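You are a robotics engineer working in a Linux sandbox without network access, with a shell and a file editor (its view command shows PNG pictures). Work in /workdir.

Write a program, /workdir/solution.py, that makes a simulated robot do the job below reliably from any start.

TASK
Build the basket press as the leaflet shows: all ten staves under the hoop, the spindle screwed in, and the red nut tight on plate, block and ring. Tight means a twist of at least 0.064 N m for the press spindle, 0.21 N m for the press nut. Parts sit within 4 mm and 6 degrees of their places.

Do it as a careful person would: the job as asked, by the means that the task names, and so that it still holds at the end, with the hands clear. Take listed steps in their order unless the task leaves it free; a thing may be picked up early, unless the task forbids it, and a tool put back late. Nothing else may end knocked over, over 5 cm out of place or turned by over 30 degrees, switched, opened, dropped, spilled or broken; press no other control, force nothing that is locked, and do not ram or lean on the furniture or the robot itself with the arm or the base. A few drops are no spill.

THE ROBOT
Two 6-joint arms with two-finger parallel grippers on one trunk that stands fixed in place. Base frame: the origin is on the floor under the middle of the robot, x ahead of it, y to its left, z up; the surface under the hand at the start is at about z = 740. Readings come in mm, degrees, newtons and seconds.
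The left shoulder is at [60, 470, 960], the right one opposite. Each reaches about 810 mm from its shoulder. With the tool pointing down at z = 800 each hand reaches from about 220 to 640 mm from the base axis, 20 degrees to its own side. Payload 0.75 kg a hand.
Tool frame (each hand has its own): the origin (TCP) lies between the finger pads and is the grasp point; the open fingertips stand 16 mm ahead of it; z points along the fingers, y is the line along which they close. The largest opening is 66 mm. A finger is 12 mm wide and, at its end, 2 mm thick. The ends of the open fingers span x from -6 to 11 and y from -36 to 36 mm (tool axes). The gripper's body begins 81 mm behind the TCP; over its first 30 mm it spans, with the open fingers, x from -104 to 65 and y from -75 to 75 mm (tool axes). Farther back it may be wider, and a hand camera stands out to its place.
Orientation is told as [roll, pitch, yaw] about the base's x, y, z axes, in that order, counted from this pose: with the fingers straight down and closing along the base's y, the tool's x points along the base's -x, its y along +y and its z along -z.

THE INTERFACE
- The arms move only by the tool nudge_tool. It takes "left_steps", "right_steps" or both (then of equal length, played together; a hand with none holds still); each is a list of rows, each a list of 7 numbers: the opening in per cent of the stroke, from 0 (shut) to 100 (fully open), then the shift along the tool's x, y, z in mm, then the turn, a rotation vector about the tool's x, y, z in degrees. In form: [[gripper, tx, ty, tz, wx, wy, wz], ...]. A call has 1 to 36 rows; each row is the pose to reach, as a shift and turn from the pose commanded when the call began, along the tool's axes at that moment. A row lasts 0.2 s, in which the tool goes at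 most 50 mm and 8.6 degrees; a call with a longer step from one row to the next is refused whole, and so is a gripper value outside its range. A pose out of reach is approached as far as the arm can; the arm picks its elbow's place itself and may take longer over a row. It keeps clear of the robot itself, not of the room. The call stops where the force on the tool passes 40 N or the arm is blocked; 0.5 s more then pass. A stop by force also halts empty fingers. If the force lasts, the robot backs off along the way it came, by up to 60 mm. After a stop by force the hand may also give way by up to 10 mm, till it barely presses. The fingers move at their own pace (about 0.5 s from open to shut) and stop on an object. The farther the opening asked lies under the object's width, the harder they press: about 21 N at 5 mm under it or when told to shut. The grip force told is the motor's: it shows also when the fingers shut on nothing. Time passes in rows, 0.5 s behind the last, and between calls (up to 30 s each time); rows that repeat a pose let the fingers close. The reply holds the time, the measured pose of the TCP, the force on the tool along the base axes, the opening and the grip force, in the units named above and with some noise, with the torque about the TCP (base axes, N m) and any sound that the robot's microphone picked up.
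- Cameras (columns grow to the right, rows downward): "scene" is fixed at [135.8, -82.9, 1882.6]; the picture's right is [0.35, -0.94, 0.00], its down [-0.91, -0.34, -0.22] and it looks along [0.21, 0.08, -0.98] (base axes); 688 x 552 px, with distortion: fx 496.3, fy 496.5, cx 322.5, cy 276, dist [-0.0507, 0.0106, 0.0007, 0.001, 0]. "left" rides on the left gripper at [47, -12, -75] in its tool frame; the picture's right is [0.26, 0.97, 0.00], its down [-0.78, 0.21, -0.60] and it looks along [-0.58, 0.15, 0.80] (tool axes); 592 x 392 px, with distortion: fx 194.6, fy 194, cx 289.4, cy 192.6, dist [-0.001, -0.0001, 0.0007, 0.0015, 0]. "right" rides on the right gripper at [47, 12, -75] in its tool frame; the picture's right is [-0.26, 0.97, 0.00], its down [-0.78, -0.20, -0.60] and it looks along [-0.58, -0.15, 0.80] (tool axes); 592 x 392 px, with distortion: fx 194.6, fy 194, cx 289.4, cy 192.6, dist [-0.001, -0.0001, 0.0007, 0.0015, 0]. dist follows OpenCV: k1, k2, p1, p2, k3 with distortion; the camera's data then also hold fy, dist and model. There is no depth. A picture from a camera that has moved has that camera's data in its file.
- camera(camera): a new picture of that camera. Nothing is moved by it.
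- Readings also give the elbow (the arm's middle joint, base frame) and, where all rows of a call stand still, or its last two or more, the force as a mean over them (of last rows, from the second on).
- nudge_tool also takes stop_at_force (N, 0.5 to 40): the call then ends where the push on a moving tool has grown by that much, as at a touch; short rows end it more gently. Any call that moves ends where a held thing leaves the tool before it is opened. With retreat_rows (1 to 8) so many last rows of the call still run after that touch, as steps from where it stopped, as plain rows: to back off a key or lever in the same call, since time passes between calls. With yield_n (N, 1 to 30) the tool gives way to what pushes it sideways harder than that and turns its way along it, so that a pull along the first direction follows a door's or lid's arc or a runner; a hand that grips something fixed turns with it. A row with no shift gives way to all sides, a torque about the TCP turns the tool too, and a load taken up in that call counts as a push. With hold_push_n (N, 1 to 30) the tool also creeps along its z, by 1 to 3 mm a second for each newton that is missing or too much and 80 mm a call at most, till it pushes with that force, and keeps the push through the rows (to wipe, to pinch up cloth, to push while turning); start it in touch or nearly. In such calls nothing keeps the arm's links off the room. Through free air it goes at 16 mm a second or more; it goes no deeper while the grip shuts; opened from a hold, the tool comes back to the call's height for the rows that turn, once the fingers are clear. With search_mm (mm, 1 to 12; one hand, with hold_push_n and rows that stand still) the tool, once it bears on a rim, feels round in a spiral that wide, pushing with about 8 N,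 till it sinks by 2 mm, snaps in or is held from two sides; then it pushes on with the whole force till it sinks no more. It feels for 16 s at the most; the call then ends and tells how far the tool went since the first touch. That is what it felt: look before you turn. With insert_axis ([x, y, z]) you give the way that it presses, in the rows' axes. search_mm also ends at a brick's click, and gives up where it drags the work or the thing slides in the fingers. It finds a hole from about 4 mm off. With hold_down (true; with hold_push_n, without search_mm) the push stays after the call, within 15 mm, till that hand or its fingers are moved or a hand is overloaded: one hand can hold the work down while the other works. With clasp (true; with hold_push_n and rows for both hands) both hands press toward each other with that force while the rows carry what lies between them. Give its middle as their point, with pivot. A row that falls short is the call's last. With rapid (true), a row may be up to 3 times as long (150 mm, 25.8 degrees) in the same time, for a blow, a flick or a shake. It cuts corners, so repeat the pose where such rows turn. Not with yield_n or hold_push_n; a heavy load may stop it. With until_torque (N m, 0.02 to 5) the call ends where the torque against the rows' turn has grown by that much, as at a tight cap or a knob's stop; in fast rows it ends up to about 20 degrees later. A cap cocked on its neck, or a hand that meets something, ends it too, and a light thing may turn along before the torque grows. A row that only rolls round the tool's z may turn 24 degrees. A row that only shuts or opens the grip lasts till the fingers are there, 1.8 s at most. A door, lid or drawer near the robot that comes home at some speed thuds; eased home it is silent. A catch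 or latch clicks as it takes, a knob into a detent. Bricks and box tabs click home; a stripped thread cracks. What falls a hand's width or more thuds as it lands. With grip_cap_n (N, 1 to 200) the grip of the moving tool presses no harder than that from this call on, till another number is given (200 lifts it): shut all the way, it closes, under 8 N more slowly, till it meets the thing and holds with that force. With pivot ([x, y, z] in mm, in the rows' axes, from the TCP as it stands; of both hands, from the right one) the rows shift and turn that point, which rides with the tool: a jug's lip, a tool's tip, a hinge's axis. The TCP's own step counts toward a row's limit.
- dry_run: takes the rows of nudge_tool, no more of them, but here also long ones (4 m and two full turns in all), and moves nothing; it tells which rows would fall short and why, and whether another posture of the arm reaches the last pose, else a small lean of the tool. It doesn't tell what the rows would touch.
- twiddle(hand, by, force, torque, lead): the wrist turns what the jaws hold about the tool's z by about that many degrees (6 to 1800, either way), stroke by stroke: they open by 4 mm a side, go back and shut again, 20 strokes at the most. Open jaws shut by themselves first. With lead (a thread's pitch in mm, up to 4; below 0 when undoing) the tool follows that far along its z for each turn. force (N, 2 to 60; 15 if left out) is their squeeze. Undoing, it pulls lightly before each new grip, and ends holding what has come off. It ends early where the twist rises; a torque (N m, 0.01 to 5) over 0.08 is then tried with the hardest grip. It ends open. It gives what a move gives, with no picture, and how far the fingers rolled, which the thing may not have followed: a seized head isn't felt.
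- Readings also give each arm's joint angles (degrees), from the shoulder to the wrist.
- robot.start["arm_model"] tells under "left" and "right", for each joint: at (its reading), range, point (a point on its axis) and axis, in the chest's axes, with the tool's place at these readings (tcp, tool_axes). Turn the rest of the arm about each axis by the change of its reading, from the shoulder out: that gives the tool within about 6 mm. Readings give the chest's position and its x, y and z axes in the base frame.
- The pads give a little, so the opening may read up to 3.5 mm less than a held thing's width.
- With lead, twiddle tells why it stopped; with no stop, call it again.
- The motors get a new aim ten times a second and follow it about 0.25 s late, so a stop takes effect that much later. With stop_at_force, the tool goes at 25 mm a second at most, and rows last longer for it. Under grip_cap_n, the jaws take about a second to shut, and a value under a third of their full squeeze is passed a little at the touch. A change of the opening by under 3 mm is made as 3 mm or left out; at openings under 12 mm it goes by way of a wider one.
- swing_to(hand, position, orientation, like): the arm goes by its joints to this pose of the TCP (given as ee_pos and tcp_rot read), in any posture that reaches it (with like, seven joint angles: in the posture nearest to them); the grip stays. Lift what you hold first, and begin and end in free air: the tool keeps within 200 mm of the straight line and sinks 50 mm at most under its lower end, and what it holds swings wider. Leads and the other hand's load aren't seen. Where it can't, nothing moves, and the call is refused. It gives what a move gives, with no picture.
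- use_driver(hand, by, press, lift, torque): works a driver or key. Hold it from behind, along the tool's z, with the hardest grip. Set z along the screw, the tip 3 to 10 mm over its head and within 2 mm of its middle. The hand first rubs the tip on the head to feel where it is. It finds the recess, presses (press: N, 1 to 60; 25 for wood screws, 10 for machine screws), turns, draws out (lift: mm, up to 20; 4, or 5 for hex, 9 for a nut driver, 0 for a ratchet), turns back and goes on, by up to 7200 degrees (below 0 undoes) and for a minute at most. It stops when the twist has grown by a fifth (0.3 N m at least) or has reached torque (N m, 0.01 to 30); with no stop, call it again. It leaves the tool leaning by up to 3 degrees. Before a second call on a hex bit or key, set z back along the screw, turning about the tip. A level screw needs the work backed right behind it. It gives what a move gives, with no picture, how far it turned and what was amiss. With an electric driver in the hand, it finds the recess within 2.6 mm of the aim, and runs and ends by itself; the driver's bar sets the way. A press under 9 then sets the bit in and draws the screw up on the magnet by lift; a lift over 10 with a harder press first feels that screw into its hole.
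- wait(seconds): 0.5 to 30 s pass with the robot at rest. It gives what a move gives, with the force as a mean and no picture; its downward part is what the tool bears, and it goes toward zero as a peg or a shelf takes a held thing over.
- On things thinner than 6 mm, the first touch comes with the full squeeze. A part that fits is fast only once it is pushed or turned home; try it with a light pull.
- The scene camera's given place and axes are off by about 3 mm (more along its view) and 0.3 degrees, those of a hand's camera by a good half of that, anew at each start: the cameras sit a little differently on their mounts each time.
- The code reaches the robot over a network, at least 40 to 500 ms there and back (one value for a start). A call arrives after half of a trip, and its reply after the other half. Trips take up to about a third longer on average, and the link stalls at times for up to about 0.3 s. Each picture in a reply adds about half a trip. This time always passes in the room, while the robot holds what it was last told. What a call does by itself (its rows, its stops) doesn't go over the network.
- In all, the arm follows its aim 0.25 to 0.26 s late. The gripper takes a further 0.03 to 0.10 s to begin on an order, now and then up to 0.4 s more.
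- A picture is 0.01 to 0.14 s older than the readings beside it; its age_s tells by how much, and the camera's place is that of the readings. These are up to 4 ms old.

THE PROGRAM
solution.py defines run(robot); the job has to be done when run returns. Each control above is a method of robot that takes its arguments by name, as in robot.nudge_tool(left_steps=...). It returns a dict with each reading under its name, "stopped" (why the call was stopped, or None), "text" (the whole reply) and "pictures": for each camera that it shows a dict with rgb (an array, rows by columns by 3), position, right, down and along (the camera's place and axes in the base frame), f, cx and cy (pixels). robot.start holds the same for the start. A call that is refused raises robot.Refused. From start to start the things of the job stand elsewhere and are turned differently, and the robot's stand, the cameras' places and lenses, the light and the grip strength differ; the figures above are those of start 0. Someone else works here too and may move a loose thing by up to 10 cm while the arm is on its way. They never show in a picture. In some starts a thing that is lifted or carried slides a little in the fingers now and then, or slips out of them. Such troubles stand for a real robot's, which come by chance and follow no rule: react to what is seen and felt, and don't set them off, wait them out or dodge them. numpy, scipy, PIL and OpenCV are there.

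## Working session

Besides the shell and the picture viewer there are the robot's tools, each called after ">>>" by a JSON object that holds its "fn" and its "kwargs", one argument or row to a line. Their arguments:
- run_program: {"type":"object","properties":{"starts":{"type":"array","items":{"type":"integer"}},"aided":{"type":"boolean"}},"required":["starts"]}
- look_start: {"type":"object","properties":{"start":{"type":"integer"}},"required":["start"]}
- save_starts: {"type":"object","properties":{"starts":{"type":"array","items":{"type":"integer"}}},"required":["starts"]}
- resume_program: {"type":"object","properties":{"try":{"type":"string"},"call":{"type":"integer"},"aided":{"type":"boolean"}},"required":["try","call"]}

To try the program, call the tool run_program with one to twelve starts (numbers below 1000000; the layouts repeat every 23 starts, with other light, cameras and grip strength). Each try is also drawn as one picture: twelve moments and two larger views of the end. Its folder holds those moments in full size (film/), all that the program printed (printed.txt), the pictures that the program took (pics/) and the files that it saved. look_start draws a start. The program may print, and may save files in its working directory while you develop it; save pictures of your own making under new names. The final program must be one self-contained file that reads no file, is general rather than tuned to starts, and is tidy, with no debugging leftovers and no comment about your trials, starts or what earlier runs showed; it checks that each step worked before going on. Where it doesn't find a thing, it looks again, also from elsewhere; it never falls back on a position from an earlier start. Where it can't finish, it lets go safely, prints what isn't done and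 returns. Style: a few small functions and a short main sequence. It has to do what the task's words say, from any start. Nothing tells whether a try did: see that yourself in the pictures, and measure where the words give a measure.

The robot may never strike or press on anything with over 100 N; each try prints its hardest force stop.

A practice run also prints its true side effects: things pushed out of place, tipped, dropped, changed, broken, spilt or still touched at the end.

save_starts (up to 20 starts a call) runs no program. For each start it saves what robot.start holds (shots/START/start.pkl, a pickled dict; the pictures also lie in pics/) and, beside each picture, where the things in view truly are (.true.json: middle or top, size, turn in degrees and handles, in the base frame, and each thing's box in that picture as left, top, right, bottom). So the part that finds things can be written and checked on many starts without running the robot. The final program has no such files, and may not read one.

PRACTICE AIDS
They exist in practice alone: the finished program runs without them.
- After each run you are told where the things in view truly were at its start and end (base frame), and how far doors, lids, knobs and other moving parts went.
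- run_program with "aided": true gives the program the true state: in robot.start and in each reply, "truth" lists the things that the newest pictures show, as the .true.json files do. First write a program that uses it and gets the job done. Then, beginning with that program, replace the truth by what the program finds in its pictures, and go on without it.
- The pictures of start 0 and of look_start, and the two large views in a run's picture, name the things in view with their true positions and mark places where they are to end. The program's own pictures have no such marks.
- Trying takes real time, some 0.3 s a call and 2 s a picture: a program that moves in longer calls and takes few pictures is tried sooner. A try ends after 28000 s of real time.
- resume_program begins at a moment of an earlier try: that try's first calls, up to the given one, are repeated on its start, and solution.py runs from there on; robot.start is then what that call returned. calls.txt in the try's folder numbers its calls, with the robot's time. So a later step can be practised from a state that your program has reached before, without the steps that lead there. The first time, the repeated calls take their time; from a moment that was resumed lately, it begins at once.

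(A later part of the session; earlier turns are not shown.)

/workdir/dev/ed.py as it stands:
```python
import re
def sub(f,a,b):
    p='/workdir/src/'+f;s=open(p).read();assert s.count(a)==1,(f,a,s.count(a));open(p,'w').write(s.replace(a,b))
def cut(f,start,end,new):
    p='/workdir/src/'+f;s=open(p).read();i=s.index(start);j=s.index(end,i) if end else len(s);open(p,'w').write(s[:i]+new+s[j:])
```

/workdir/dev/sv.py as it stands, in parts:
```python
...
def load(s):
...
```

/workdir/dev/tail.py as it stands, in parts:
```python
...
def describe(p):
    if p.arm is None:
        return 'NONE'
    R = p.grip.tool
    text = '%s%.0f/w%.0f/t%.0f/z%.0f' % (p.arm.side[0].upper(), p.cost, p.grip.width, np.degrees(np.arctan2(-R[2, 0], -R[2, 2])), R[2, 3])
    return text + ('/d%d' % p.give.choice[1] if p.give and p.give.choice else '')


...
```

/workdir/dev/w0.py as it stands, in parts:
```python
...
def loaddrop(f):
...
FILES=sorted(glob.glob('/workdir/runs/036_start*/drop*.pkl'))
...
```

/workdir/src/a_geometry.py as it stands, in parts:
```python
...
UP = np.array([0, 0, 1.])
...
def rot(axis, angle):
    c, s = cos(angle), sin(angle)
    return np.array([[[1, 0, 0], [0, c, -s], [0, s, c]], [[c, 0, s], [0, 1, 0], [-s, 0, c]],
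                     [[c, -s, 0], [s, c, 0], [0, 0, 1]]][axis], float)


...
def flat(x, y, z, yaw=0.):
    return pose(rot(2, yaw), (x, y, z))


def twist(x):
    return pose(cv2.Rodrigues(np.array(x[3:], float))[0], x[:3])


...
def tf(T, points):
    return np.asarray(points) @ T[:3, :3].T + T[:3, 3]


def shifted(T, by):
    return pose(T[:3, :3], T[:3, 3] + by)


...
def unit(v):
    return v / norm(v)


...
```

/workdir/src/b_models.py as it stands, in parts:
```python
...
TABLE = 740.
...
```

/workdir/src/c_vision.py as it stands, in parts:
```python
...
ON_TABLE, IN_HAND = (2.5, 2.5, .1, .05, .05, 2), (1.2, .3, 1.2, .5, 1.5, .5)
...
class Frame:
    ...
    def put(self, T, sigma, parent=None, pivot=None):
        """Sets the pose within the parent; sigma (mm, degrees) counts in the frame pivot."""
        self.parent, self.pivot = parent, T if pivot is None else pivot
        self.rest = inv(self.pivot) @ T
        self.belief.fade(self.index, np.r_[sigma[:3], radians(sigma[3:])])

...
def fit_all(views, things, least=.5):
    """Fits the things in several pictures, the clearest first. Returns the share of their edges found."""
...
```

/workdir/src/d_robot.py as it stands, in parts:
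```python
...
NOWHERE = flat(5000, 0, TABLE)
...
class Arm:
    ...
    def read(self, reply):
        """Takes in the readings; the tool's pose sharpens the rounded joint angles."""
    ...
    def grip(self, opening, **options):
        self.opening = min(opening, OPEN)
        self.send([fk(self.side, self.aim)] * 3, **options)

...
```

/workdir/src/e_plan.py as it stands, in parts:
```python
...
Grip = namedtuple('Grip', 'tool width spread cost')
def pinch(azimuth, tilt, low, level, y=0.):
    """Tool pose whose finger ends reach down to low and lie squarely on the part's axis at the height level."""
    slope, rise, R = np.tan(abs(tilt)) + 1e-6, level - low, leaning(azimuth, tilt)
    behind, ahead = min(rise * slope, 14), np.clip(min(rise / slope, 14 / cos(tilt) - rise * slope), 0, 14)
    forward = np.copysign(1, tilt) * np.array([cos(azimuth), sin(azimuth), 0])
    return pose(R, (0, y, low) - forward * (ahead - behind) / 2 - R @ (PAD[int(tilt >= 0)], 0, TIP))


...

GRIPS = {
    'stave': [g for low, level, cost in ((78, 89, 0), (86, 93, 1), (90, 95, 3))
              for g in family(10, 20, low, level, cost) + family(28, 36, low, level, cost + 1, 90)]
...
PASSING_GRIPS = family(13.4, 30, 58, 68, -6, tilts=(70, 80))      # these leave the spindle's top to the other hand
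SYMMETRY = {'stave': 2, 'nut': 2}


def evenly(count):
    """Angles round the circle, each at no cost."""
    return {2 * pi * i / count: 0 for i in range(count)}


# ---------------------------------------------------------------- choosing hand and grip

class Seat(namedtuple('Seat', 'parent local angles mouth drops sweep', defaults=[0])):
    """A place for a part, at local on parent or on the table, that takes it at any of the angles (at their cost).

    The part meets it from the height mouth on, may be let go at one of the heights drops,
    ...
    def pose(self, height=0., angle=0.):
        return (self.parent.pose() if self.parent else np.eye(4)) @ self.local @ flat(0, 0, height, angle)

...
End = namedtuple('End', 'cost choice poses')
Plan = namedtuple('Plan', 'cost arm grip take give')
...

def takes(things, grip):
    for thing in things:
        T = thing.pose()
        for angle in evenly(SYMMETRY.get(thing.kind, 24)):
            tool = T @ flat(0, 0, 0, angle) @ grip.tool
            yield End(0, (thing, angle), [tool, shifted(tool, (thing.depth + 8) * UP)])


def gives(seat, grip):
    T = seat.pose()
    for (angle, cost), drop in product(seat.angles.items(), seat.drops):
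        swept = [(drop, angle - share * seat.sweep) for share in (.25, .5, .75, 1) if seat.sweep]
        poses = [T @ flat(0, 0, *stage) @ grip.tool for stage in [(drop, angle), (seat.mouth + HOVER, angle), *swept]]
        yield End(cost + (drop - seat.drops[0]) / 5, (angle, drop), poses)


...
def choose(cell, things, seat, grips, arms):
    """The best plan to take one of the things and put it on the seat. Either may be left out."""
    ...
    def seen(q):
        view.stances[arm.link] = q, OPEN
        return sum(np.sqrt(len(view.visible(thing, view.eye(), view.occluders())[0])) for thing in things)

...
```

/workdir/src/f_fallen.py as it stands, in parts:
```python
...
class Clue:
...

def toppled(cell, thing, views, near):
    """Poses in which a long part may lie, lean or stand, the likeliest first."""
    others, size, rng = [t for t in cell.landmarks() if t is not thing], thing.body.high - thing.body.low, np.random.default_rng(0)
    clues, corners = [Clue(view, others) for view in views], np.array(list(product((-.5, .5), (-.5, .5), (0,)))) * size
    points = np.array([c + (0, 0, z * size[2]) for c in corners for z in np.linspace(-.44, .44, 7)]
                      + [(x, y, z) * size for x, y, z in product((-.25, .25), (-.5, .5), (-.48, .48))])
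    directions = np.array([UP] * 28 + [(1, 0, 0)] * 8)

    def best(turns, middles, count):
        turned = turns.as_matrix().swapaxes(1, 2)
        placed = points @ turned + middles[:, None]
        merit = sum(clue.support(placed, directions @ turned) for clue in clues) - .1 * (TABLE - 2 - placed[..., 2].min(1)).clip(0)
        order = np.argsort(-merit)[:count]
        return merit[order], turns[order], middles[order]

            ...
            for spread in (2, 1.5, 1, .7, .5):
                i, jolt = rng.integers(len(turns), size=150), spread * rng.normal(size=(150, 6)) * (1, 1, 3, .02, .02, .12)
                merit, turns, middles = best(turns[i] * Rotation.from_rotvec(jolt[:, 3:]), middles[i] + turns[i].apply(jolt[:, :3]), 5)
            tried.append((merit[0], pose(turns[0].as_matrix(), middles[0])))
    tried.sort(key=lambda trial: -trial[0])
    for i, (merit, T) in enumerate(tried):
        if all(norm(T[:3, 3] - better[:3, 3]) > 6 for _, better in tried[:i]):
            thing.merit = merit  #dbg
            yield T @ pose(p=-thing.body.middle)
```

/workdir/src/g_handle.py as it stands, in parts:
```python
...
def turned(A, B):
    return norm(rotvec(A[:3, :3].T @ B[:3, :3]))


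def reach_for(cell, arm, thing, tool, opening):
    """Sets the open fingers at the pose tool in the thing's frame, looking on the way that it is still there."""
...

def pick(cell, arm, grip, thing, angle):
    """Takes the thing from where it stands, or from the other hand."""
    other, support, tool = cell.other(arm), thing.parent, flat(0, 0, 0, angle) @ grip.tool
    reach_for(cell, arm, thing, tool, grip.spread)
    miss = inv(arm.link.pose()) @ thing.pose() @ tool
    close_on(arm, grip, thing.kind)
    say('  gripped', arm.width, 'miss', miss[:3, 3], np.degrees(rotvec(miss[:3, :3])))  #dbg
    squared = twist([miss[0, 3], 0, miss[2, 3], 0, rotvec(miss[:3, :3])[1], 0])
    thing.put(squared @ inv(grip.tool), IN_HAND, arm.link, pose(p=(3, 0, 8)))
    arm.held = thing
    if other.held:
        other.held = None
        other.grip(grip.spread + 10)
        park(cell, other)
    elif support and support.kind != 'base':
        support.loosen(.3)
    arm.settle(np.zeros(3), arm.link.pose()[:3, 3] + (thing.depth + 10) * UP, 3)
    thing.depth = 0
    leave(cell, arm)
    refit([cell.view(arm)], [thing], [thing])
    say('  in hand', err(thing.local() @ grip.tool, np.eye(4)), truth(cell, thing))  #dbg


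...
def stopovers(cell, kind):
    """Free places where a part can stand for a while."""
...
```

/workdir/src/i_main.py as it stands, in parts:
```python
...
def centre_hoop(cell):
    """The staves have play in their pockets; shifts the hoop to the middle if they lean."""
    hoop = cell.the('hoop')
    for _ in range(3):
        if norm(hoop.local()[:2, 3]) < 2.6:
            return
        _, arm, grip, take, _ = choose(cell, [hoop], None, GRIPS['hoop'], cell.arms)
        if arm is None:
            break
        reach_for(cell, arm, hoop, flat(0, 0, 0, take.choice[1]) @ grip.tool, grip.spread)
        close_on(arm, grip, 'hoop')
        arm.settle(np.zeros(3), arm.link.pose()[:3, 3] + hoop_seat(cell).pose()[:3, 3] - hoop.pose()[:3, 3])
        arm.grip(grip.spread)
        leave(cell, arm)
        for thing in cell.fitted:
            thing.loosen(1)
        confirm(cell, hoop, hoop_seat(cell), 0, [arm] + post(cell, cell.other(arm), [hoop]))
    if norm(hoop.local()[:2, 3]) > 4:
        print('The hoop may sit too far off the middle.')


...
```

```bash
cd /workdir && export OMP_NUM_THREADS=1 OPENBLAS_NUM_THREADS=1 && for s in 27 29; do grep -c POCKET runs/035_start$s/o.txt; grep -B7 -A16 "REPLY.*left the tool" runs/035_start$s/o.txt | head -30 | cut -c1-200; done; cat dev/rd.py
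```

```text
10
  43 POCKET 0 t=160 cpu=44
  43 plan stave L7/w28/t40/z105/d0 to seat t=160 cpu=45
  44   approach left [-32.1  -0.9  38.3]
  46     fit rack 11 0.84* l46:0.85/519
  48     fit rack 11 0.89* l48:0.90/500
  50     fit rack 11 0.85* l50:0.86/486
  58   gripped 27.4 miss [-0.8 -0.5 -1.1] [-3.5  0.3  3.2]
  59   REPLY nudge_tool stopped in row 11 (left hand): the held thing left the tool; the commanded pose is now the measured one []
  59 TROUBLE the left arm stopped: stopped in row 11 (left hand): the held thing left the tool; the commanded pose is now the measured one t=194 cpu=46
  64     fit stave 1 0.06* 0.20* 0.14 l64:0.16/31
  64   leave left [ 0.  0. 50.]
  85   find stave [(0.46, [884.0, -136.0]), (0.43, [852.0, -134.0]), (0.26, [882.0, -170.0]), (0.47, [800.0, -138.0])]
  87     fit stave 1 0.28* 0.26 0.29 r87:0.35/26
  90     fit stave 1 0.23* 0.13 0.18 r90:0.21/28
 110   find stave [(0.37, [782.0, -132.0]), (0.27, [752.0, -132.0]), (0.35, [846.0, -136.0]), (0.29, [558.0, -18.0])]
 112     fit stave 1 0.23* 0.27 0.38* r112:0.46/24
 115     fit stave 1 0.26* 0.21 0.19 r115:0.24/21
 115 plan stave L8/w28/t40/z109/d0 to seat t=357 cpu=58
 117   approach left [-32.   -0.9  38.4]
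 119     fit rack 10 0.83* l119:0.83/580
 121     fit rack 10 0.84* l121:0.85/621
 127   gripped 26.8 miss [-0.6 -0.1 -0.6] [-0.1  0.   0. ]
 128   leave left [ -5.  -14.4  32.6]
 130     fit stave 1 0.87* l130:0.92/95
10
  42 STEP the first five staves t=163 cpu=54
  42 POCKET 0 t=163 cpu=62
  42 plan stave L15/w28/t60/z107/d0 to seat t=163 cpu=63
  43   approach left [ 0.  0. 50.]
  46     fit rack 11 0.89* l46:0.93/114
  48     fit rack 11 0.93* l48:0.95/241
  55   gripped 27.1 miss [-1.8  1.1 -0.7] [-0.7 -0.7  0.3]
  56   REPLY nudge_tool stopped in row 9 (left hand): the held thing left the tool; the commanded pose is now the measured one []
  56 TROUBLE the left arm stopped: stopped in row 9 (left hand): the held thing left the tool; the commanded pose is now the measured one t=195 cpu=63
  57   leave left [ 0.  0. 36.]
  62     fit stave 1 0.32* 0.35 0.33 l62:0.37/46
  62   leave left [ 0.  0. 50.]
  83   find stave [(0.36, [510.0, 136.0]), (0.27, [522.0, -64.0]), (0.35, [492.0, 584.0]), (0.27, [886.0, -302.0])]
  85     fit stave 1 0.42* 0.38 0.31 l85:0.35/37
  88     fit stave 1 0.23* 0.23 0.21 l88:0.24/33
 108   find stave [(0.24, [750.0, -266.0]), (0.26, [524.0, -60.0]), (0.19, [780.0, -264.0]), (0.28, [784.0, 172.0])]
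 108 plan stave L1/w10/t20/z96/d0 to [522.9  93.6 782. ] t=323 cpu=80
 109   approach left [ 6.2 15.8 47. ]
 112     fit rack 10 0.68* 0.68 l112:0.69/353
 114     fit rack 10 0.73* l114:0.73/388
 121   gripped 9.1 miss [-0.1 -0.  -0.1] [ 0.5 -0.2 -0.4]
 122   leave left [ 5.2 11.5 33.7]
 124     fit stave 1 0.77* l124:0.85/52
 124   in hand [-0.1 -0.6  0.8 -0.1  0.4 -0.2] TRUE [579. 432. 859.] yaw -112 tilt 1 (mine [-5.1  2.3 -0.9])
"rd.py RUN first last [name]: readings and the truth of the nearest thing"
import sys,pickle,numpy as np
log=pickle.load(open(f'/workdir/runs/{sys.argv[1]}/log.pkl','rb'));a,b=map(int,sys.argv[2:4]);nm=sys.argv[4] if len(sys.argv)>4 else ''
for n,name,k,r in log:
    if a<=n<=b and name!='camera' and 'refused' not in r:
        s='left' if 'left_steps' in k else 'right';rows=k.get(s+'_steps',[]);p=np.array(r[s+'_ee_pos'])
        T=[t for t in r.get('truth') or [] if nm in t['name']];t=min(T,key=lambda t:np.linalg.norm(p-t['centre'])) if T else None
        print(n,s[0],len(rows),'t%.0f'%r['time'],p.round().astype(int).tolist(),'w',r[s+'_gripper_width'],'g',r[s+'_finger_force'],'F',np.round(r[s+'_contact_force']).astype(int).tolist(),t and (t['name'].split()[-1],[int(c) for c in t['centre']],int(t['yaw']),t['tilt']),(r['stopped'] or '')[:60])
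```

```bash
cd /workdir && export OMP_NUM_THREADS=1 OPENBLAS_NUM_THREADS=1 && python3 - <<'E'
import sys;sys.path.insert(0,'dev')
from ed import *
sub('e_plan.py',"GRIPS = {\n",'''def lying(width, spread, thickness, places, roll=0):
    """Grips from above on a long part that lies on its side, at these places along it."""
    low = max(thickness - 20, 2)
    return [Grip(flat(-0, 0, z, radians(roll)) @ pose(rot(1, -pi / 2), (thickness / 2, 0, 0))
                 @ pinch(azimuth, radians(lean) * -cos(azimuth), low, (low + thickness) / 2), width, spread,
                 k + azimuth + ((lean - 20) / 15) ** 2)
            for (k, z), azimuth, lean in product(enumerate(places), (0, pi), range(0, 51, 10))]


GRIPS = {
'''.replace('-0, 0, z','0, 0, z'))
sub('e_plan.py',"SYMMETRY = {'stave': 2, 'nut': 2}\n",'''FALLEN_GRIPS = {'stave': lying(10, 24, 28, (88, 72, 55)) + lying(28, 42, 10, (88, 72, 55), 90),
                'spindle': lying(13.4, 30, 13.4, (128, 100, 63))}
''')
sub('e_plan.py','''    return {2 * pi * i / count: 0 for i in range(count)}
''','''    return {2 * pi * i / count: 0 for i in range(count)}


def symmetries(kind):
    """The turns after which a part looks as before."""
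    turns = [flat(0, 0, 0, angle) for angle in evenly(2 if kind in ('stave', 'nut') else 24)]
    return turns + [T @ pose(rot(0, pi), (0, 0, 100)) for T in turns if kind == 'stave']
''')
cut('e_plan.py',"def takes(things, grip):","def gives(",'''def takes(things, grip):
    for thing in things:
        T = thing.pose()
        for turn in symmetries(thing.kind):
            tool = T @ turn @ grip.tool
            if tool[2, 2] < .1:
                yield End(0, (thing, turn @ grip.tool), [tool, shifted(tool, (thing.depth + 8) * UP)])


''')
sub('g_handle.py','''def pick(cell, arm, grip, thing, angle):
    """Takes the thing from where it stands, or from the other hand."""
    other, support, tool = cell.other(arm), thing.parent, flat(0, 0, 0, angle) @ grip.tool
''','''def pick(cell, arm, grip, thing, tool):
    """Takes the thing from where it stands, or from the other hand, with the tool at that pose in its frame."""
    other, support = cell.other(arm), thing.parent
''')
sub('i_main.py',"reach_for(cell, arm, hoop, flat(0, 0, 0, take.choice[1]) @ grip.tool, grip.spread)","reach_for(cell, arm, *take.choice, grip.spread)")
E
cat > dev/w3.py <<'E'
"save the fitted poses of all lost staves that toppled finds"
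from w0 import *
k,n=map(int,sys.argv[1:3]);lib.say=lambda *a:None
for f in FILES[k::n]:
    cell,views,thing,target,lost,mode=loaddrop(f);b=cell.belief;x,P=b.x,b.P;out={}
    for T in islice(toppled(cell,thing,views,target),8):
        b.x,b.P=x,P;c=tf(T,thing.body.middle);thing.put(T,(1.5,1.5,3,1.5,1.5,3),None,pose(T[:3,:3],c));s=fit_all(views,[thing]);T2=thing.pose();c2=tf(T2,thing.body.middle)
        i=np.argmin([norm(c2-l[0]) for l in lost]);l=lost[i];thing.put(NOWHERE,ON_TABLE)
        if norm(c2-l[0])<7 and i not in out:
            out[i]=(T2,l);R=lambda T:np.degrees(np.arccos(abs(T[2,1])))
            print(f[-15:-4].replace('/drop0',':'),'%.2f z%.0f tilt %d roll %.0f -> %.0f'%(s,l[0][2]-740,l[2],R(T),R(T2)),c-l[0],c2-l[0],flush=True)
    pickle.dump(out,open(f.replace('drop','found'),'wb'))
E
(python3 dev/w3.py 0 2 > /tmp/w1a.txt 2>&1 & python3 dev/w3.py 1 2 > /tmp/w1b.txt 2>&1; wait; cat /tmp/w1a.txt /tmp/w1b.txt | sort | grep -v "tilt [0-9] ")
cat > dev/w4.py <<'E'
"can the planner stand the fallen staves up?"
from w0 import *
k,n=map(int,sys.argv[1:3]);lib.say=lambda *a:None;seen=[]
for f in FILES[k::n]:
    cell,views,thing,target,lost,mode=loaddrop(f)
    for T,l in pickle.load(open(f.replace('drop','found'),'rb')).values():
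        if l[2]<5 and abs(l[0][2]-800)<2 or any(norm(l[0]-s)<6 for s in seen): continue
        seen.append(l[0]);thing.put(shifted(T,(l[0]-tf(T,thing.body.middle))*UP),ON_TABLE);thing.depth=0;t0=time.time();grips=GRIPS['stave']+FALLEN_GRIPS['stave']
        take=choose(cell,[thing],None,grips,cell.arms);best=Plan(99,None,None,None,None)
        for seat in stopovers(cell,'stave') if take.arm else []:
            p=choose(cell,[thing],seat,grips,cell.arms)
            if p.arm and p.cost<best.cost: best=p
        print(f[-15:-4].replace('/drop0',':'),l[0].round(),l[1:],'take',describe(take),'best',describe(best),'%.0fs'%(time.time()-t0),flush=True)
E
(python3 dev/w4.py 0 2 > /tmp/w1a.txt 2>&1 & python3 dev/w4.py 1 2 > /tmp/w1b.txt 2>&1; wait; cat /tmp/w1a.txt /tmp/w1b.txt | sort)
```

```text
50:087 0.77 z14 tilt 90 roll 52 -> 52 [-1.79  0.41  0.08] [-2.81  1.77  1.08]
50:126 0.73 z5 tilt 90 roll 4 -> 3 [-5.   -0.38  0.55] [-3.43 -0.04  0.88]
50:164 0.56 z10 tilt 95 roll 30 -> 27 [-3.09  0.43  4.55] [-4.74 -0.63  3.94]
50:164 0.76 z5 tilt 90 roll 4 -> 2 [-4.73 -1.36  1.24] [-4.17 -0.06  1.61]
50:196 0.69 z19 tilt 107 roll 16 -> 18 [-3.62  0.68  4.41] [-2.7   1.59  4.51]
50:196 0.71 z5 tilt 90 roll 5 -> 4 [-4.96  0.07  0.52] [-3.83  0.35  1.05]
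54:077 0.79 z13 tilt 90 roll 88 -> 90 [ 0.11  0.07 -1.77] [-1.49 -0.27 -1.01]
54:156 0.77 z9 tilt 90 roll 25 -> 24 [-0.83 -1.31  4.97] [-1.86 -0.67  4.11]
54:156 0.79 z13 tilt 90 roll 90 -> 89 [-0.56 -0.25 -1.83] [-1.93  0.15 -1.13]
60:109 0.55 z33 tilt 90 roll 10 -> 5 [1.26 2.01 4.4 ] [-2.48  0.13  1.83]
60:144 0.68 z5 tilt 90 roll 3 -> 6 [-0.01  0.91 -0.31] [-0.76  1.56 -0.75]
60:173 0.51 z33 tilt 90 roll 23 -> 23 [2.66 2.31 3.98] [-0.27  1.79  4.42]
60:173 0.73 z5 tilt 90 roll 13 -> 10 [-1.37 -0.1   1.08] [-1.36  1.54  0.88]
64:084 0.72 z24 tilt 90 roll 90 -> 89 [-2.31 -0.07  1.45] [-2.18  1.11  1.1 ]
64:193 0.71 z24 tilt 90 roll 89 -> 89 [-2.63 -0.84  0.35] [-1.97  1.17 -0.54]
64:193 0.87 z5 tilt 90 roll 2 -> 0 [-0.67  1.33 -0.59] [-1.88  1.67 -0.36]
47:112 [482. 153. 790.] (-62.0, 0) take L1/w10/t20/z96 best L1/w10/t10/z95/d0 5s
50:087 [412.  68. 754.] (1.0, 90) take NONE best NONE 1s
50:126 [496. 201. 745.] (90.0, 90) take NONE best NONE 2s
50:164 [351. 265. 750.] (-46.0, 95) take NONE best NONE 1s
50:164 [497. 201. 745.] (90.0, 90) take NONE best NONE 1s
50:196 [352. 337. 759.] (103.0, 107) take L2/w28/t80/z77 best L6/w28/t80/z77/d5 88s
54:077 [528. 355. 753.] (-38.0, 90) take L11/w10/t-70/z88 best L13/w10/t-50/z58/d0 42s
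54:156 [471. 137. 749.] (7.0, 90) take NONE best NONE 1s
54:156 [512.  61. 789.] (-82.0, 0) take L1/w10/t20/z96 best L1/w10/t20/z96/d0 9s
57:127 [533. 114. 818.] (-92.0, 0) take L1/w10/t20/z96 best L1/w10/t20/z96/d0 8s
60:109 [587. 201. 773.] (-73.0, 90) take L3/w28/t90/z105 best L5/w28/t60/z95/d0 35s
60:144 [427. 244. 745.] (-163.0, 90) take NONE best NONE 1s
60:173 [427. 243. 745.] (-163.0, 90) take NONE best NONE 1s
64:084 [500. 188. 764.] (42.0, 90) take L5/w10/t70/z94 best L6/w10/t70/z94/d0 23s
64:120 [572. 307. 800.] (-108.0, 6) take L2/w10/t10/z95 best L2/w10/t10/z95/d0 8s
64:152 [569. 308. 800.] (-107.0, 6) take L2/w10/t60/z95 best L3/w10/t10/z95/d0 11s
64:193 [381. 224. 745.] (-98.0, 90) take NONE best NONE 1s
64:193 [497. 189. 764.] (-13.0, 90) take L2/w10/t70/z78 best L3/w10/t70/z78/d0 36s
```

```bash
cd /workdir && export OMP_NUM_THREADS=1 OPENBLAS_NUM_THREADS=1 && python3 - <<'E'
import sys;sys.path.insert(0,'dev')
from ed import *
cut('f_fallen.py',"        merit = sum(clue.support(placed","        order = np.argsort",'''        up, floating = turned[..., 2], placed[..., 2].min(1) - TABLE
        unrest = .4 * abs(up[:, 0] * up[:, 1]) + .4 * np.minimum(abs(up[:, 2]), .1) + .01 * np.minimum(abs(floating), 4 - floating.clip(None, 0))
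        merit = np.mean([clue.support(placed, directions @ turned) for clue in clues], axis=0) - unrest
''')
sub('f_fallen.py',"            yield T @ pose(p=-thing.body.middle)\n","            yield rested(T, thing.body) @ pose(p=-thing.body.middle)\n")
sub('f_fallen.py',"def toppled(",'''def rested(T, body):
    """The pose of a body's middle, set square and down on the table where it nearly is so."""
    up = T[2, :3] * (abs(T[2, :3]) > (.2, .2, .07))
    T = T @ twist(np.r_[0, 0, 0, np.cross(unit(up), T[2, :3])])
    floating = tf(T, body.cloud - body.middle)[:, 2].min() - TABLE
    return shifted(T, -floating * (floating < 4) * UP)


def toppled(''')
sub('e_plan.py',"low = max(thickness - 20, 2)","low = max(thickness - 20, 3)")
sub('e_plan.py',"lying(10, 24, 28, (88, 72, 55)) + lying(28, 42, 10, (88, 72, 55), 90),","lying(10, 24, 28, (88, 72, 55)) + [g for s in (42, 35) for g in lying(28, s, 10, (88, 72, 55), 90)],")
E
sed -i 's/thing.put(T,(1.5,1.5,3,1.5,1.5,3),None,pose(T\[:3,:3\],c))/thing.put(T,(2.5,2.5,.5,.3,.3,2),None,pose(p=c))/' dev/w3.py
sed -i 's/thing.put(shifted(T,(l\[0\]-tf(T,thing.body.middle))\*UP),ON_TABLE)/thing.put(T,ON_TABLE)/; s/if take.arm else \[\]:/if take.arm else []:\n            if best.cost<15: break/' dev/w4.py
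(python3 dev/w3.py 0 2 > /tmp/w1a.txt 2>&1 & python3 dev/w3.py 1 2 > /tmp/w1b.txt 2>&1; wait; cat /tmp/w1a.txt /tmp/w1b.txt | sort | grep -v "tilt [0-9] ")
(python3 dev/w4.py 0 2 > /tmp/w1a.txt 2>&1 & python3 dev/w4.py 1 2 > /tmp/w1b.txt 2>&1; wait; cat /tmp/w1a.txt /tmp/w1b.txt | sort)
```

```text
50:126 0.76 z5 tilt 90 roll 0 -> 0 [-5.34 -0.48  0.21] [-2.91 -0.14  0.51]
50:164 0.56 z10 tilt 95 roll 7 -> 7 [-3.04 -0.8   1.06] [-3.41 -0.15  1.12]
50:164 0.76 z5 tilt 90 roll 0 -> 0 [-4.95 -0.99  0.24] [-3.64 -0.66  0.53]
50:196 0.48 z10 tilt 95 roll 0 -> 0 [-1.73 -0.84  0.15] [-2.55  1.33  0.09]
50:196 0.65 z19 tilt 107 roll 18 -> 18 [-3.03  0.5   0.35] [-2.37  0.13  0.46]
50:196 0.78 z5 tilt 90 roll 0 -> 0 [-4.87  0.72  0.27] [-3.28  0.15  0.42]
54:077 0.80 z13 tilt 90 roll 90 -> 90 [0.6  0.01 0.49] [-2.38  0.46  0.48]
54:106 0.55 z19 tilt 97 roll 90 -> 90 [-9.42  0.52 -5.43] [-3.74 -1.16 -5.38]
54:156 0.78 z9 tilt 90 roll 24 -> 24 [-0.84 -1.73  0.85] [-0.91 -0.3   1.02]
54:156 0.79 z13 tilt 90 roll 90 -> 90 [-1.65 -0.74  0.72] [-3.03  0.3   0.63]
60:109 0.66 z33 tilt 90 roll 0 -> 0 [-2.35 -0.11  0.24] [-1.46  0.64  0.32]
60:144 0.56 z5 tilt 90 roll 0 -> 0 [0.01 0.87 0.21] [-0.54  0.96  0.18]
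60:144 0.64 z33 tilt 90 roll 0 -> 0 [-0.86  0.62 -0.04] [-1.33  0.53 -0.14]
60:173 0.67 z33 tilt 90 roll 0 -> 0 [1.14 1.05 0.92] [-1.48  0.62  0.77]
60:173 0.73 z5 tilt 90 roll 0 -> 0 [0.01 0.42 0.26] [-0.56  1.43  0.27]
64:084 0.73 z24 tilt 90 roll 90 -> 90 [-1.7   0.13  1.71] [-2.37  1.41  1.61]
64:193 0.73 z24 tilt 90 roll 90 -> 90 [-1.99 -0.41  0.63] [-2.14  1.11  0.46]
64:193 0.87 z5 tilt 90 roll 0 -> 0 [-2.09  1.94  0.35] [-2.13  1.84  0.33]
47:112 [482. 153. 790.] (-62.0, 0) take L1/w10/t20/z96 best L1/w10/t10/z95/d0 2s
50:126 [496. 201. 745.] (90.0, 90) take L5/w28/t70/z94 best L12/w28/t50/z96/d5 10s
50:164 [351. 265. 750.] (-46.0, 95) take L2/w28/t70/z61 best L11/w28/t60/z95/d9 13s
50:164 [497. 201. 745.] (90.0, 90) take L5/w28/t70/z94 best L12/w28/t50/z96/d5 11s
50:196 [351. 265. 750.] (-46.0, 95) take L0/w28/t70/z94 best L9/w28/t50/z96/d5 10s
50:196 [352. 337. 759.] (103.0, 107) take L1/w28/t80/z77 best L12/w28/t-70/z88/d0 19s
54:077 [528. 355. 753.] (-38.0, 90) take L11/w10/t-70/z88 best L13/w10/t-70/z88/d0 49s
54:106 [574. 344. 759.] (97.0, 97) take NONE best NONE 2s
54:156 [471. 137. 749.] (7.0, 90) take NONE best NONE 2s
54:156 [512.  61. 789.] (-82.0, 0) take L1/w10/t20/z96 best L1/w10/t20/z96/d0 2s
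57:127 [533. 114. 818.] (-92.0, 0) take L1/w10/t20/z96 best L2/w10/t30/z97/d0 2s
60:109 [587. 201. 773.] (-73.0, 90) take L2/w28/t70/z94 best L6/w28/t70/z94/d0 5s
60:144 [427. 244. 745.] (-163.0, 90) take L6/w28/t80/z93 best L9/w28/t70/z94/d0 14s
60:144 [588. 202. 773.] (-73.0, 90) take L2/w28/t60/z95 best L6/w28/t70/z94/d0 6s
60:173 [427. 243. 745.] (-163.0, 90) take L6/w28/t70/z94 best L9/w28/t70/z94/d0 11s
64:084 [500. 188. 764.] (42.0, 90) take L5/w10/t70/z94 best L8/w10/t70/z94/d0 22s
64:120 [572. 307. 800.] (-108.0, 6) take L1/w10/t10/z95 best L1/w10/t10/z95/d0 2s
64:152 [569. 308. 800.] (-107.0, 6) take L1/w10/t10/z95 best L1/w10/t10/z95/d0 2s
64:193 [381. 224. 745.] (-98.0, 90) take L7/w28/t80/z93 best L12/w28/t-60/z89/d0 39s
64:193 [497. 189. 764.] (-13.0, 90) take L1/w10/t70/z78 best L14/w10/t-60/z74/d5 12s
```

```bash
cd /workdir && export OMP_NUM_THREADS=1 OPENBLAS_NUM_THREADS=1 && python3 dev/rd.py 035_start27 56 60 oak; cat > dev/lean.py <<'E'
"tilts of staves standing in the base, over time"
import sys,pickle,glob,numpy as np
for f in sorted(sum((glob.glob(f'/workdir/runs/{r}_*/log.pkl') for r in sys.argv[1:]),[])):
    log=pickle.load(open(f,'rb'));seen={}
    for n,name,k,r in log:
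        if name=='camera':
            for t in r.get('truth') or []:
                if 'oak' in t['name'] and abs(t['centre'][2]-832)<1.5 and t['tilt']>=2:
                    seen.setdefault(int(round(t['yaw']/18)),[]).append((n,t['tilt']))
    print(f.split('/')[-2],len(log),{k:(v[0][0],v[-1][0],max(t for _,t in v),v[-1][1]) for k,v in seen.items()})
E
python3 dev/lean.py 033 034 035; grep -h "fit spindle" runs/035_*/o.txt | awk '{print $5,$6,$7,$8,$9}' | head -70 | column -c 200
```

```text
56 l 5 t189 [496, 278, 854] w 36.0 g 0.0 F [-4, 1, 2] ('stave', [495, 275, 800], -88, 0) 
57 l 2 t190 [496, 279, 854] w 36.0 g 0.0 F [-1, 0, 1] ('stave', [495, 275, 800], -88, 0) 
58 l 3 t191 [498, 280, 854] w 27.4 g 33.3 F [0, 0, 2] ('stave', [496, 275, 800], -88, 0) 
59 l 11 t194 [495, 282, 878] w 0.0 g 25.9 F [1, -1, -2] ('stave', [494, 317, 800], -88, 0) stopped in row 11 (left hand): the held thing left the tool;
60 l 3 t196 [495, 282, 878] w 10.0 g 0.1 F [1, 0, 0] ('stave', [494, 317, 800], -88, 0) 
033_start0 1082 {7: (119, 1080, 4, 4), 9: (152, 1080, 4, 4), -9: (248, 248, 2, 2), 3: (527, 1080, 4, 4), -5: (527, 1080, 2, 2)}
033_start5 198 {-3: (108, 108, 3, 3)}
034_start28 415 {-3: (105, 106, 2, 2)}
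034_start31 1231 {-5: (134, 1229, 3, 2), -3: (268, 269, 2, 2), -7: (413, 717, 2, 2), -9: (495, 717, 3, 3), 9: (710, 1229, 4, 4), 7: (732, 1229, 4, 3), -1: (732, 1229, 4, 4)}
034_start33 1016 {7: (141, 141, 4, 4), 3: (242, 242, 2, 2), 9: (377, 377, 4, 4)}
034_start44 966 {7: (82, 964, 4, 4), -9: (191, 964, 5, 4), -7: (231, 276, 5, 4)}
035_start24 1128 {3: (154, 154, 2, 2), -9: (208, 224, 4, 4), 9: (342, 342, 2, 2), -3: (567, 567, 5, 5), -1: (567, 639, 2, 2)}
035_start25 726 {-3: (483, 483, 5, 5), 7: (544, 725, 4, 4), -9: (544, 725, 4, 4), 9: (544, 591, 4, 4), -5: (544, 725, 4, 4), 3: (639, 725, 4, 4)}
035_start26 1031 {-7: (125, 140, 4, 4), 5: (308, 315, 2, 2), -3: (486, 486, 4, 4)}
035_start27 421 {7: (190, 190, 2, 2), 3: (224, 419, 2, 2)}
035_start29 548 {5: (172, 173, 2, 2), -3: (274, 542, 5, 5), -1: (307, 307, 3, 3), -7: (386, 387, 2, 2)}
035_start30 1009 {7: (181, 181, 2, 2), 9: (210, 513, 3, 3), 1: (354, 354, 2, 2), -9: (499, 513, 3, 2), -7: (499, 500, 2, 2), -5: (499, 500, 2, 2), -3: (523, 982, 4, 4)}
035_start32 840 {7: (219, 219, 2, 2), 5: (305, 712, 2, 2), 3: (336, 337, 2, 2), 1: (566, 712, 3, 2), -1: (608, 608, 5, 5), -3: (650, 650, 5, 5), -6: (666, 666, 2, 2), -5: (687, 712, 2, 2), -7: (723, 839, 2, 2)}
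035_start39 1171 {-9: (180, 1143, 3, 3), -7: (328, 656, 3, 3), -5: (655, 1143, 2, 2), -3: (655, 1143, 3, 3), -1: (655, 1143, 3, 3)}bash: column: command not found
```

```bash
cd /workdir && export OMP_NUM_THREADS=1 OPENBLAS_NUM_THREADS=1 && ls runs/035_start30; cat > dev/lean2.py <<'E'
"offsets of staves and hoop at the end"
import sys,pickle,glob,numpy as np
np.set_printoptions(suppress=True,linewidth=200,precision=1)
for f in sorted(sum((glob.glob(f'/workdir/runs/{r}_*/log.pkl') for r in sys.argv[1:]),[])):
    log=pickle.load(open(f,'rb'));last={};base=None
    for n,name,k,r in log:
        for t in r.get('truth') or []:
            if 'base' in t['name'] and 'press' in t['name']: base=t
    if base is None: print({t['name'] for t in log[5][3]['truth']});break
    c=np.array(base['centre'][:2]);ax=None
    for n,name,k,r in log:
        for t in r.get('truth') or [] if name=='camera' else []:
            if 'spindle' in t['name'] and 'holder' not in t['name'] and abs(t['centre'][2]-845)<1.5: ax=np.array(t['centre'][:2])
    if ax is None: continue
    for n,name,k,r in log:
        for t in r.get('truth') or [] if name=='camera' else []:
            d=np.array(t['centre'][:2])-ax
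            if 'oak' in t['name'] and abs(t['centre'][2]-832)<2: last[int(round(np.degrees(np.arctan2(d[1],d[0]))/36))%10]=(round(float(np.hypot(*d)-56.6),1),t['tilt'])
            if 'hoop' in t['name']: last['hoop']=d.tolist()
    print(f.split('/')[-2],last.pop('hoop'),[last[k] for k in sorted(last)])
E
python3 dev/lean2.py 033 034 035; grep -h "fit spindle" runs/035_*/o.txt | cut -c24-80 | head -64 | paste - - - -
```

```text
calls.txt
ck0000.pkl
ck0044.pkl
ck0084.pkl
ck0119.pkl
ck0153.pkl
ck0185.pkl
ck0213.pkl
ck0285.pkl
ck0358.pkl
ck0392.pkl
ck0427.pkl
ck0463.pkl
ck0507.pkl
ck0524.pkl
ck0587.pkl
ck0688.pkl
ck0741.pkl
ck0790.pkl
ck0834.pkl
ck0869.pkl
film
film.png
log.pkl
o.txt
pics
printed.txt
solution.py
start.pkl
{'oak stave', 'press plate', 'thrust ring', 'press spindle', 'basket hoop', 'pressure block', 'press nut'}
0.84* r671:0.92/50	0.78* l676:0.87/45	0.83* l678:0.91/53	0.90* l689:1.00/45
0.69* 0.70 r692:0.78/49	0.82* l695:0.91/46	0.18* 0.65* r700:0.92/12	0.59* 0.53 r705:0.75/12
0.66* l715:0.76/38 r716:0.62/16	0.73* l816:0.84/32	0.69* 0.67 r586:0.74/43	0.31* 0.27 0.23 l591:0.25/48
0.56* r594:0.62/50	0.19* 0.40* 0.28 l599:0.38/13	0.43* 0.37 0.37 l604:0.50/14	0.19* 0.40* 0.40 l616:0.53/15
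0.19* 0.48* 0.52 l622:0.69/16	0.48* 0.48 0.38 l627:0.50/16	0.21* r639:0.21/34 l640:0.28/18	0.88* r578:0.98/44
0.57* 0.56 l583:0.62/45	0.78* r587:0.86/44	0.62* 0.62 l592:0.81/16	0.89* r603:0.98/42 l604:0.93/15
0.76* l694:0.89/28	0.83* r542:0.91/53	0.70* 0.77 l547:0.86/43	0.86* l549:0.94/52
0.88* l562:0.98/43	0.81* r565:0.90/49	0.84* l568:0.93/45	0.07* 0.62* r573:1.00/8
0.84* l586:0.89/38 r587:1.00/14	0.82* l688:1.00/23	0.83* r743:0.93/43	0.77* l747:0.85/52
0.79* r750:0.88/42	0.50* 0.56 0.50 l755:0.63/19	0.60* 0.71* l761:0.89/19	0.50* 0.50 0.59* l767:0.76/17
0.61* 0.61 l772:0.85/13	0.53* 0.55 0.50 l777:0.67/15	0.38* 0.52* 0.57 l792:0.75/16	0.13* 0.17 0.13 l814:0.16/25
0.17* 0.20 0.31* l836:0.38/24	0.14* 0.14 0.26* l839:0.33/18	0.83* r676:0.93/41	0.57* 0.56 l680:0.61/49
0.85* r683:0.95/41	0.29* 0.33 0.47* l688:0.64/14	0.26* 0.28 0.37* l694:0.50/14	0.42* 0.42 0.39 l699:0.54/13
0.50* 0.45 0.40 l704:0.53/15	0.32* 0.40* 0.53* l712:0.71/14	0.50* 0.50 0.48 l717:0.62/16	0.40* 0.37 0.58* l730:0.79/14
0.55* 0.57 0.62 l735:0.81/16	0.33* 0.45* 0.55* l740:0.71/17	0.61* r751:0.73/37 l752:0.53/15	0.69* r883:0.80/30
```

```bash
cd /workdir && export OMP_NUM_THREADS=1 OPENBLAS_NUM_THREADS=1 && python3 - <<'E'
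s=open('dev/lean2.py').read()
a=s.index("    for n,name,k,r in log:\n        for t in r.get('truth') or []:");b=s.index("ax=None")
open('dev/lean2.py','w').write(s[:a]+'    '+s[b:])
E
python3 dev/lean2.py 033 034 035; grep -A70 "STEP starting the spindle" runs/035_start32/o.txt | grep -v "down\|approach\|leave" | cut -c1-170 | head -50
```

```text
033_start0 [0.0, -2.0] [(-0.6, 2), (-2.2, 4), (-1.9, 4), (1.0, 1), (-2.2, 4), (0.4, 0), (0.6, 0), (1.3, 0), (0.3, 0), (0.0, 1)]
034_start31 [-2.0, 0.0] [(-0.6, 2), (0.6, 0), (-1.9, 4), (1.0, 0), (1.4, 0), (1.4, 0), (-0.8, 3), (-1.9, 4), (1.3, 0), (0.6, 1)]
034_start33 [0.0, 0.0] [(1.4, 0), (1.4, 0), (1.3, 0), (1.3, 0), (1.4, 0), (1.4, 0), (0.6, 0), (1.3, 0), (0.3, 0), (0.6, 0)]
034_start44 [-1.0, 1.0] [(1.4, 0), (-2.2, 4), (1.3, 0), (1.3, 0), (0.6, 0), (1.4, 0), (1.4, 0), (1.3, 0), (-1.9, 4), (0.6, 0)]
035_start24 [-2.0, 0.0] [(0.4, 0), (0.6, 0), (1.3, 0), (0.3, 0), (0.0, 0), (0.4, 0), (0.6, 0), (1.3, 0), (1.3, 0), (0.6, 0)]
035_start26 [1.0, -1.0] [(1.4, 0), (1.4, 0), (1.3, 0), (0.0, 1), (0.6, 0), (0.4, 0), (0.0, 0), (1.3, 0), (1.0, 0), (0.6, 0)]
035_start30 [2.0, 0.0] [(1.4, 0), (1.4, 0), (1.3, 1), (1.3, 0), (0.8, 1), (0.4, 1), (-2.2, 4), (0.3, 0), (0.3, 1), (0.6, 0)]
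035_start39 [-1.0, -1.0] [(-0.6, 2), (-1.4, 3), (-0.9, 3), (-0.9, 3), (1.4, 0), (0.4, 0), (0.6, 0), (1.3, 0), (1.3, 0), (0.6, 0)]
 724 STEP starting the spindle t=1239 cpu=151
 724 plan spindle R11/w13/t50/z136/d0 to seat t=1239 cpu=152
 729     fit base 17 0.57* 0.61 r729:0.67/49
 729     fit holder 2 0.75* r729:0.83/52
 731     fit holder 2 0.86* r731:0.94/52
 733     fit holder 2 0.88* r733:0.96/52
 738   gripped 13.0 miss [-1.1  0.4 -0.9] [ 2.5 -0.7 -2.8]
 743     fit spindle 1 0.83* r743:0.93/43
 743   in hand [-1.4  0.1 -0.5  0.2 -1.6 -0.2] TRUE [ 678. -227.  910.] yaw -103 tilt 6 (mine [-5.9 -0.   1.5])
 747     fit base 18 0.69* 0.72 r746:0.76/432 l747:0.68/363
 747     fit spindle 1 0.77* l747:0.85/52
 747   shown [-2.6 -0.   0.6  0.3 -1.5 -0.4] TRUE [383.   3. 942.] yaw -16 tilt 4 (mine [-4.  -0.7  1.8])
 750     fit base 12 0.71* 0.83* r750:0.85/192
 750     fit spindle 1 0.79* r750:0.88/42
 755     fit base 12 0.78* r754:0.88/264 l755:0.71/275
 755     fit spindle 1 0.50* 0.56 0.50 l755:0.63/19
 755   align [ 9.5  2.  37.   0.4 -4.  -0.4] TRUE [545.  39. 893.] yaw -16 tilt 4 (mine [-5.1 -0.7  4. ])
 761     fit base 12 0.76* r760:0.85/294 l761:0.68/279
 761     fit spindle 1 0.60* 0.71* l761:0.89/19
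 761   align [ 7.3  5.8 30.   1.  -3.3  0.1] TRUE [541.  38. 888.] yaw -15 tilt 3 (mine [-4.5 -0.1  2. ])
 767     fit base 12 0.75* r766:0.80/332 l767:0.71/278
 767     fit spindle 1 0.50* 0.50 0.59* l767:0.76/17
 767   align [ 4.7  8.1 20.7  2.1 -2.1 -0.3] TRUE [540.  37. 878.] yaw -16 tilt 3 (mine [-4.6  0.1  2.8])
 772     fit base 12 0.76* r771:0.79/344 l772:0.74/270
 772     fit spindle 1 0.61* 0.61 l772:0.85/13
 772   align [-1.7  2.  -0.9  2.  -2.   0.3] TRUE [544.  29. 857.] yaw -15 tilt 3 (mine [-4.4  0.5  2.2])
 777     fit base 12 0.75* r776:0.78/357 l777:0.73/270
 777     fit spindle 1 0.53* 0.55 0.50 l777:0.67/15
 777   align [-1.   0.5  0.9  1.5 -2.   0.3] TRUE [545.  30. 859.] yaw -15 tilt 3 (mine [-4.4 -0.   2.1])
 785   REPLY nudge_tool stopped in row 8 (right hand): the held thing left the tool; the commanded pose is now the measured one []
 785 TROUBLE the right arm stopped: stopped in row 8 (right hand): the held thing left the tool; the commanded pose is now the measured one t=1355 cpu=160
 792     fit spindle 1 0.38* 0.52* 0.57 l792:0.75/16
 812   find spindle [(0.27, [550.0, 530.0]), (0.24, [642.0, -36.0]), (0.16, [654.0, -132.0]), (0.34, [608.0, 520.0])]
 814     fit spindle 1 0.13* 0.17 0.13 l814:0.16/25
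 834   find spindle [(0.38, [548.0, 530.0]), (0.12, [714.0, -242.0]), (0.3, [660.0, 40.0]), (0.29, [612.0, 516.0])]
 836     fit spindle 1 0.17* 0.20 0.31* l836:0.38/24
 839     fit spindle 1 0.14* 0.14 0.26* l839:0.33/18
 840 END t=1512 cpu=170
```

```bash
cd /workdir && export OMP_NUM_THREADS=1 OPENBLAS_NUM_THREADS=1 && python3 dev/rd.py 035_start32 748 786 spindle; sed -n '/^ 747   shown/,/^ 755   align/p' runs/035_start32/o.txt | cut -c1-150; ls runs/035_start32/pics | grep -E "75[45]|76[01]"
```

```text
748 l 34 t1299 [270, 399, 1090] w 65.8 g 0.1 F [0, 0, -3] ('spindle', [382, 2, 944], -16, 4) 
749 r 28 t1306 [541, 27, 982] w 13.0 g 25.7 F [0, 1, -1] ('spindle', [543, 34, 916], -16, 4) 
751 r 6 t1308 [541, 32, 966] w 13.0 g 25.3 F [-4, -3, -2] ('spindle', [544, 39, 900], -15, 4) 
752 l 23 t1314 [502, 207, 1096] w 65.8 g 0.0 F [-4, 2, -2] ('spindle', [544, 39, 900], -15, 4) 
753 r 4 t1315 [542, 33, 960] w 13.0 g 25.1 F [-3, -3, -1] ('spindle', [545, 40, 894], -16, 4) 
756 r 14 t1320 [540, 26, 928] w 13.0 g 24.8 F [4, 2, -1] ('spindle', [542, 33, 862], -15, 4) 
757 r 4 t1321 [538, 26, 924] w 13.0 g 25.3 F [2, 1, -2] ('spindle', [540, 33, 858], -15, 4) 
758 r 3 t1322 [541, 22, 921] w 13.0 g 25.0 F [0, 1, -2] ('spindle', [543, 28, 855], -15, 4) 
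759 r 2 t1323 [539, 31, 954] w 13.0 g 25.2 F [-5, -3, -2] ('spindle', [541, 38, 888], -15, 3) 
762 r 12 t1327 [543, 26, 931] w 13.0 g 24.9 F [2, 2, -1] ('spindle', [545, 33, 865], -15, 4) 
763 r 4 t1329 [543, 24, 929] w 13.0 g 25.3 F [4, 3, -2] ('spindle', [544, 30, 863], -15, 3) 
764 r 3 t1330 [542, 24, 925] w 13.0 g 25.0 F [2, 2, -1] ('spindle', [543, 31, 860], -15, 3) 
765 r 2 t1331 [539, 31, 943] w 13.0 g 24.8 F [-1, -2, -3] ('spindle', [540, 36, 877], -16, 3) 
768 r 9 t1335 [548, 25, 939] w 13.0 g 25.1 F [3, 1, 0] ('spindle', [549, 31, 873], -15, 3) 
769 r 7 t1337 [546, 24, 930] w 13.0 g 24.6 F [4, 2, -2] ('spindle', [547, 29, 864], -15, 3) 
770 r 4 t1338 [544, 23, 922] w 13.0 g 25.2 F [4, 3, -2] ('spindle', [544, 29, 857], -15, 3) 
773 r 2 t1340 [544, 24, 924] w 13.0 g 25.3 F [1, 0, -2] ('spindle', [546, 30, 858], -15, 3) 
774 r 2 t1341 [546, 22, 925] w 13.0 g 25.0 F [-3, -2, -2] ('spindle', [547, 29, 859], -15, 3) 
775 r 2 t1342 [544, 24, 924] w 13.0 g 25.0 F [2, 1, -2] ('spindle', [545, 30, 859], -15, 3) 
778 r 2 t1344 [545, 25, 927] w 13.0 g 25.0 F [-5, -3, -1] ('spindle', [547, 31, 862], -15, 3) 
779 r 3 t1345 [545, 24, 925] w 13.0 g 25.8 F [4, 2, -1] ('spindle', [546, 31, 859], -15, 3) 
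780 r 2 t1346 [544, 24, 924] w 13.0 g 24.9 F [0, 0, -3] ('spindle', [544, 30, 858], -15, 3) 
781 r 3 t1348 [544, 25, 921] w 13.0 g 25.5 F [3, 0, -1] ('spindle', [545, 31, 855], -17, 4) 
782 r 3 t1349 [543, 28, 921] w 12.7 g 25.2 F [-9, -8, 1] ('spindle', [545, 35, 855], -19, 0) 
783 r 3 t1350 [543, 28, 921] w 13.0 g 24.9 F [-14, -16, 5] ('spindle', [545, 35, 855], -21, 0) 
784 r 10 t1353 [531, 37, 926] w 13.2 g 25.1 F [-3, -5, -11] ('spindle', [545, 35, 854], -93, 0) 
785 r 9 t1355 [532, 40, 958] w 0.0 g 19.9 F [0, -1, -1] ('spindle', [545, 35, 854], -105, 0) stopped in row 8 (right hand): the held thing left the tool;
786 r 3 t1356 [533, 40, 962] w 9.9 g 0.0 F [-3, -6, -1] ('spindle', [545, 35, 854], -105, 0) 
 747   shown [-2.6 -0.   0.6  0.3 -1.5 -0.4] TRUE [383.   3. 942.] yaw -16 tilt 4 (mine [-4.  -0.7  1.8])
 748   approach right [ 0.  0. 12.]
 750     fit base 12 0.71* 0.83* r750:0.85/192
 750     fit spindle 1 0.79* r750:0.88/42
 755     fit base 12 0.78* r754:0.88/264 l755:0.71/275
 755     fit spindle 1 0.50* 0.56 0.50 l755:0.63/19
 755   align [ 9.5  2.  37.   0.4 -4.  -0.4] TRUE [545.  39. 893.] yaw -16 tilt 4 (mine [-5.1 -0.7  4. ])
754_left.json
754_left.png
760_left.json
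760_left.png
761_right.json
761_right.png
```

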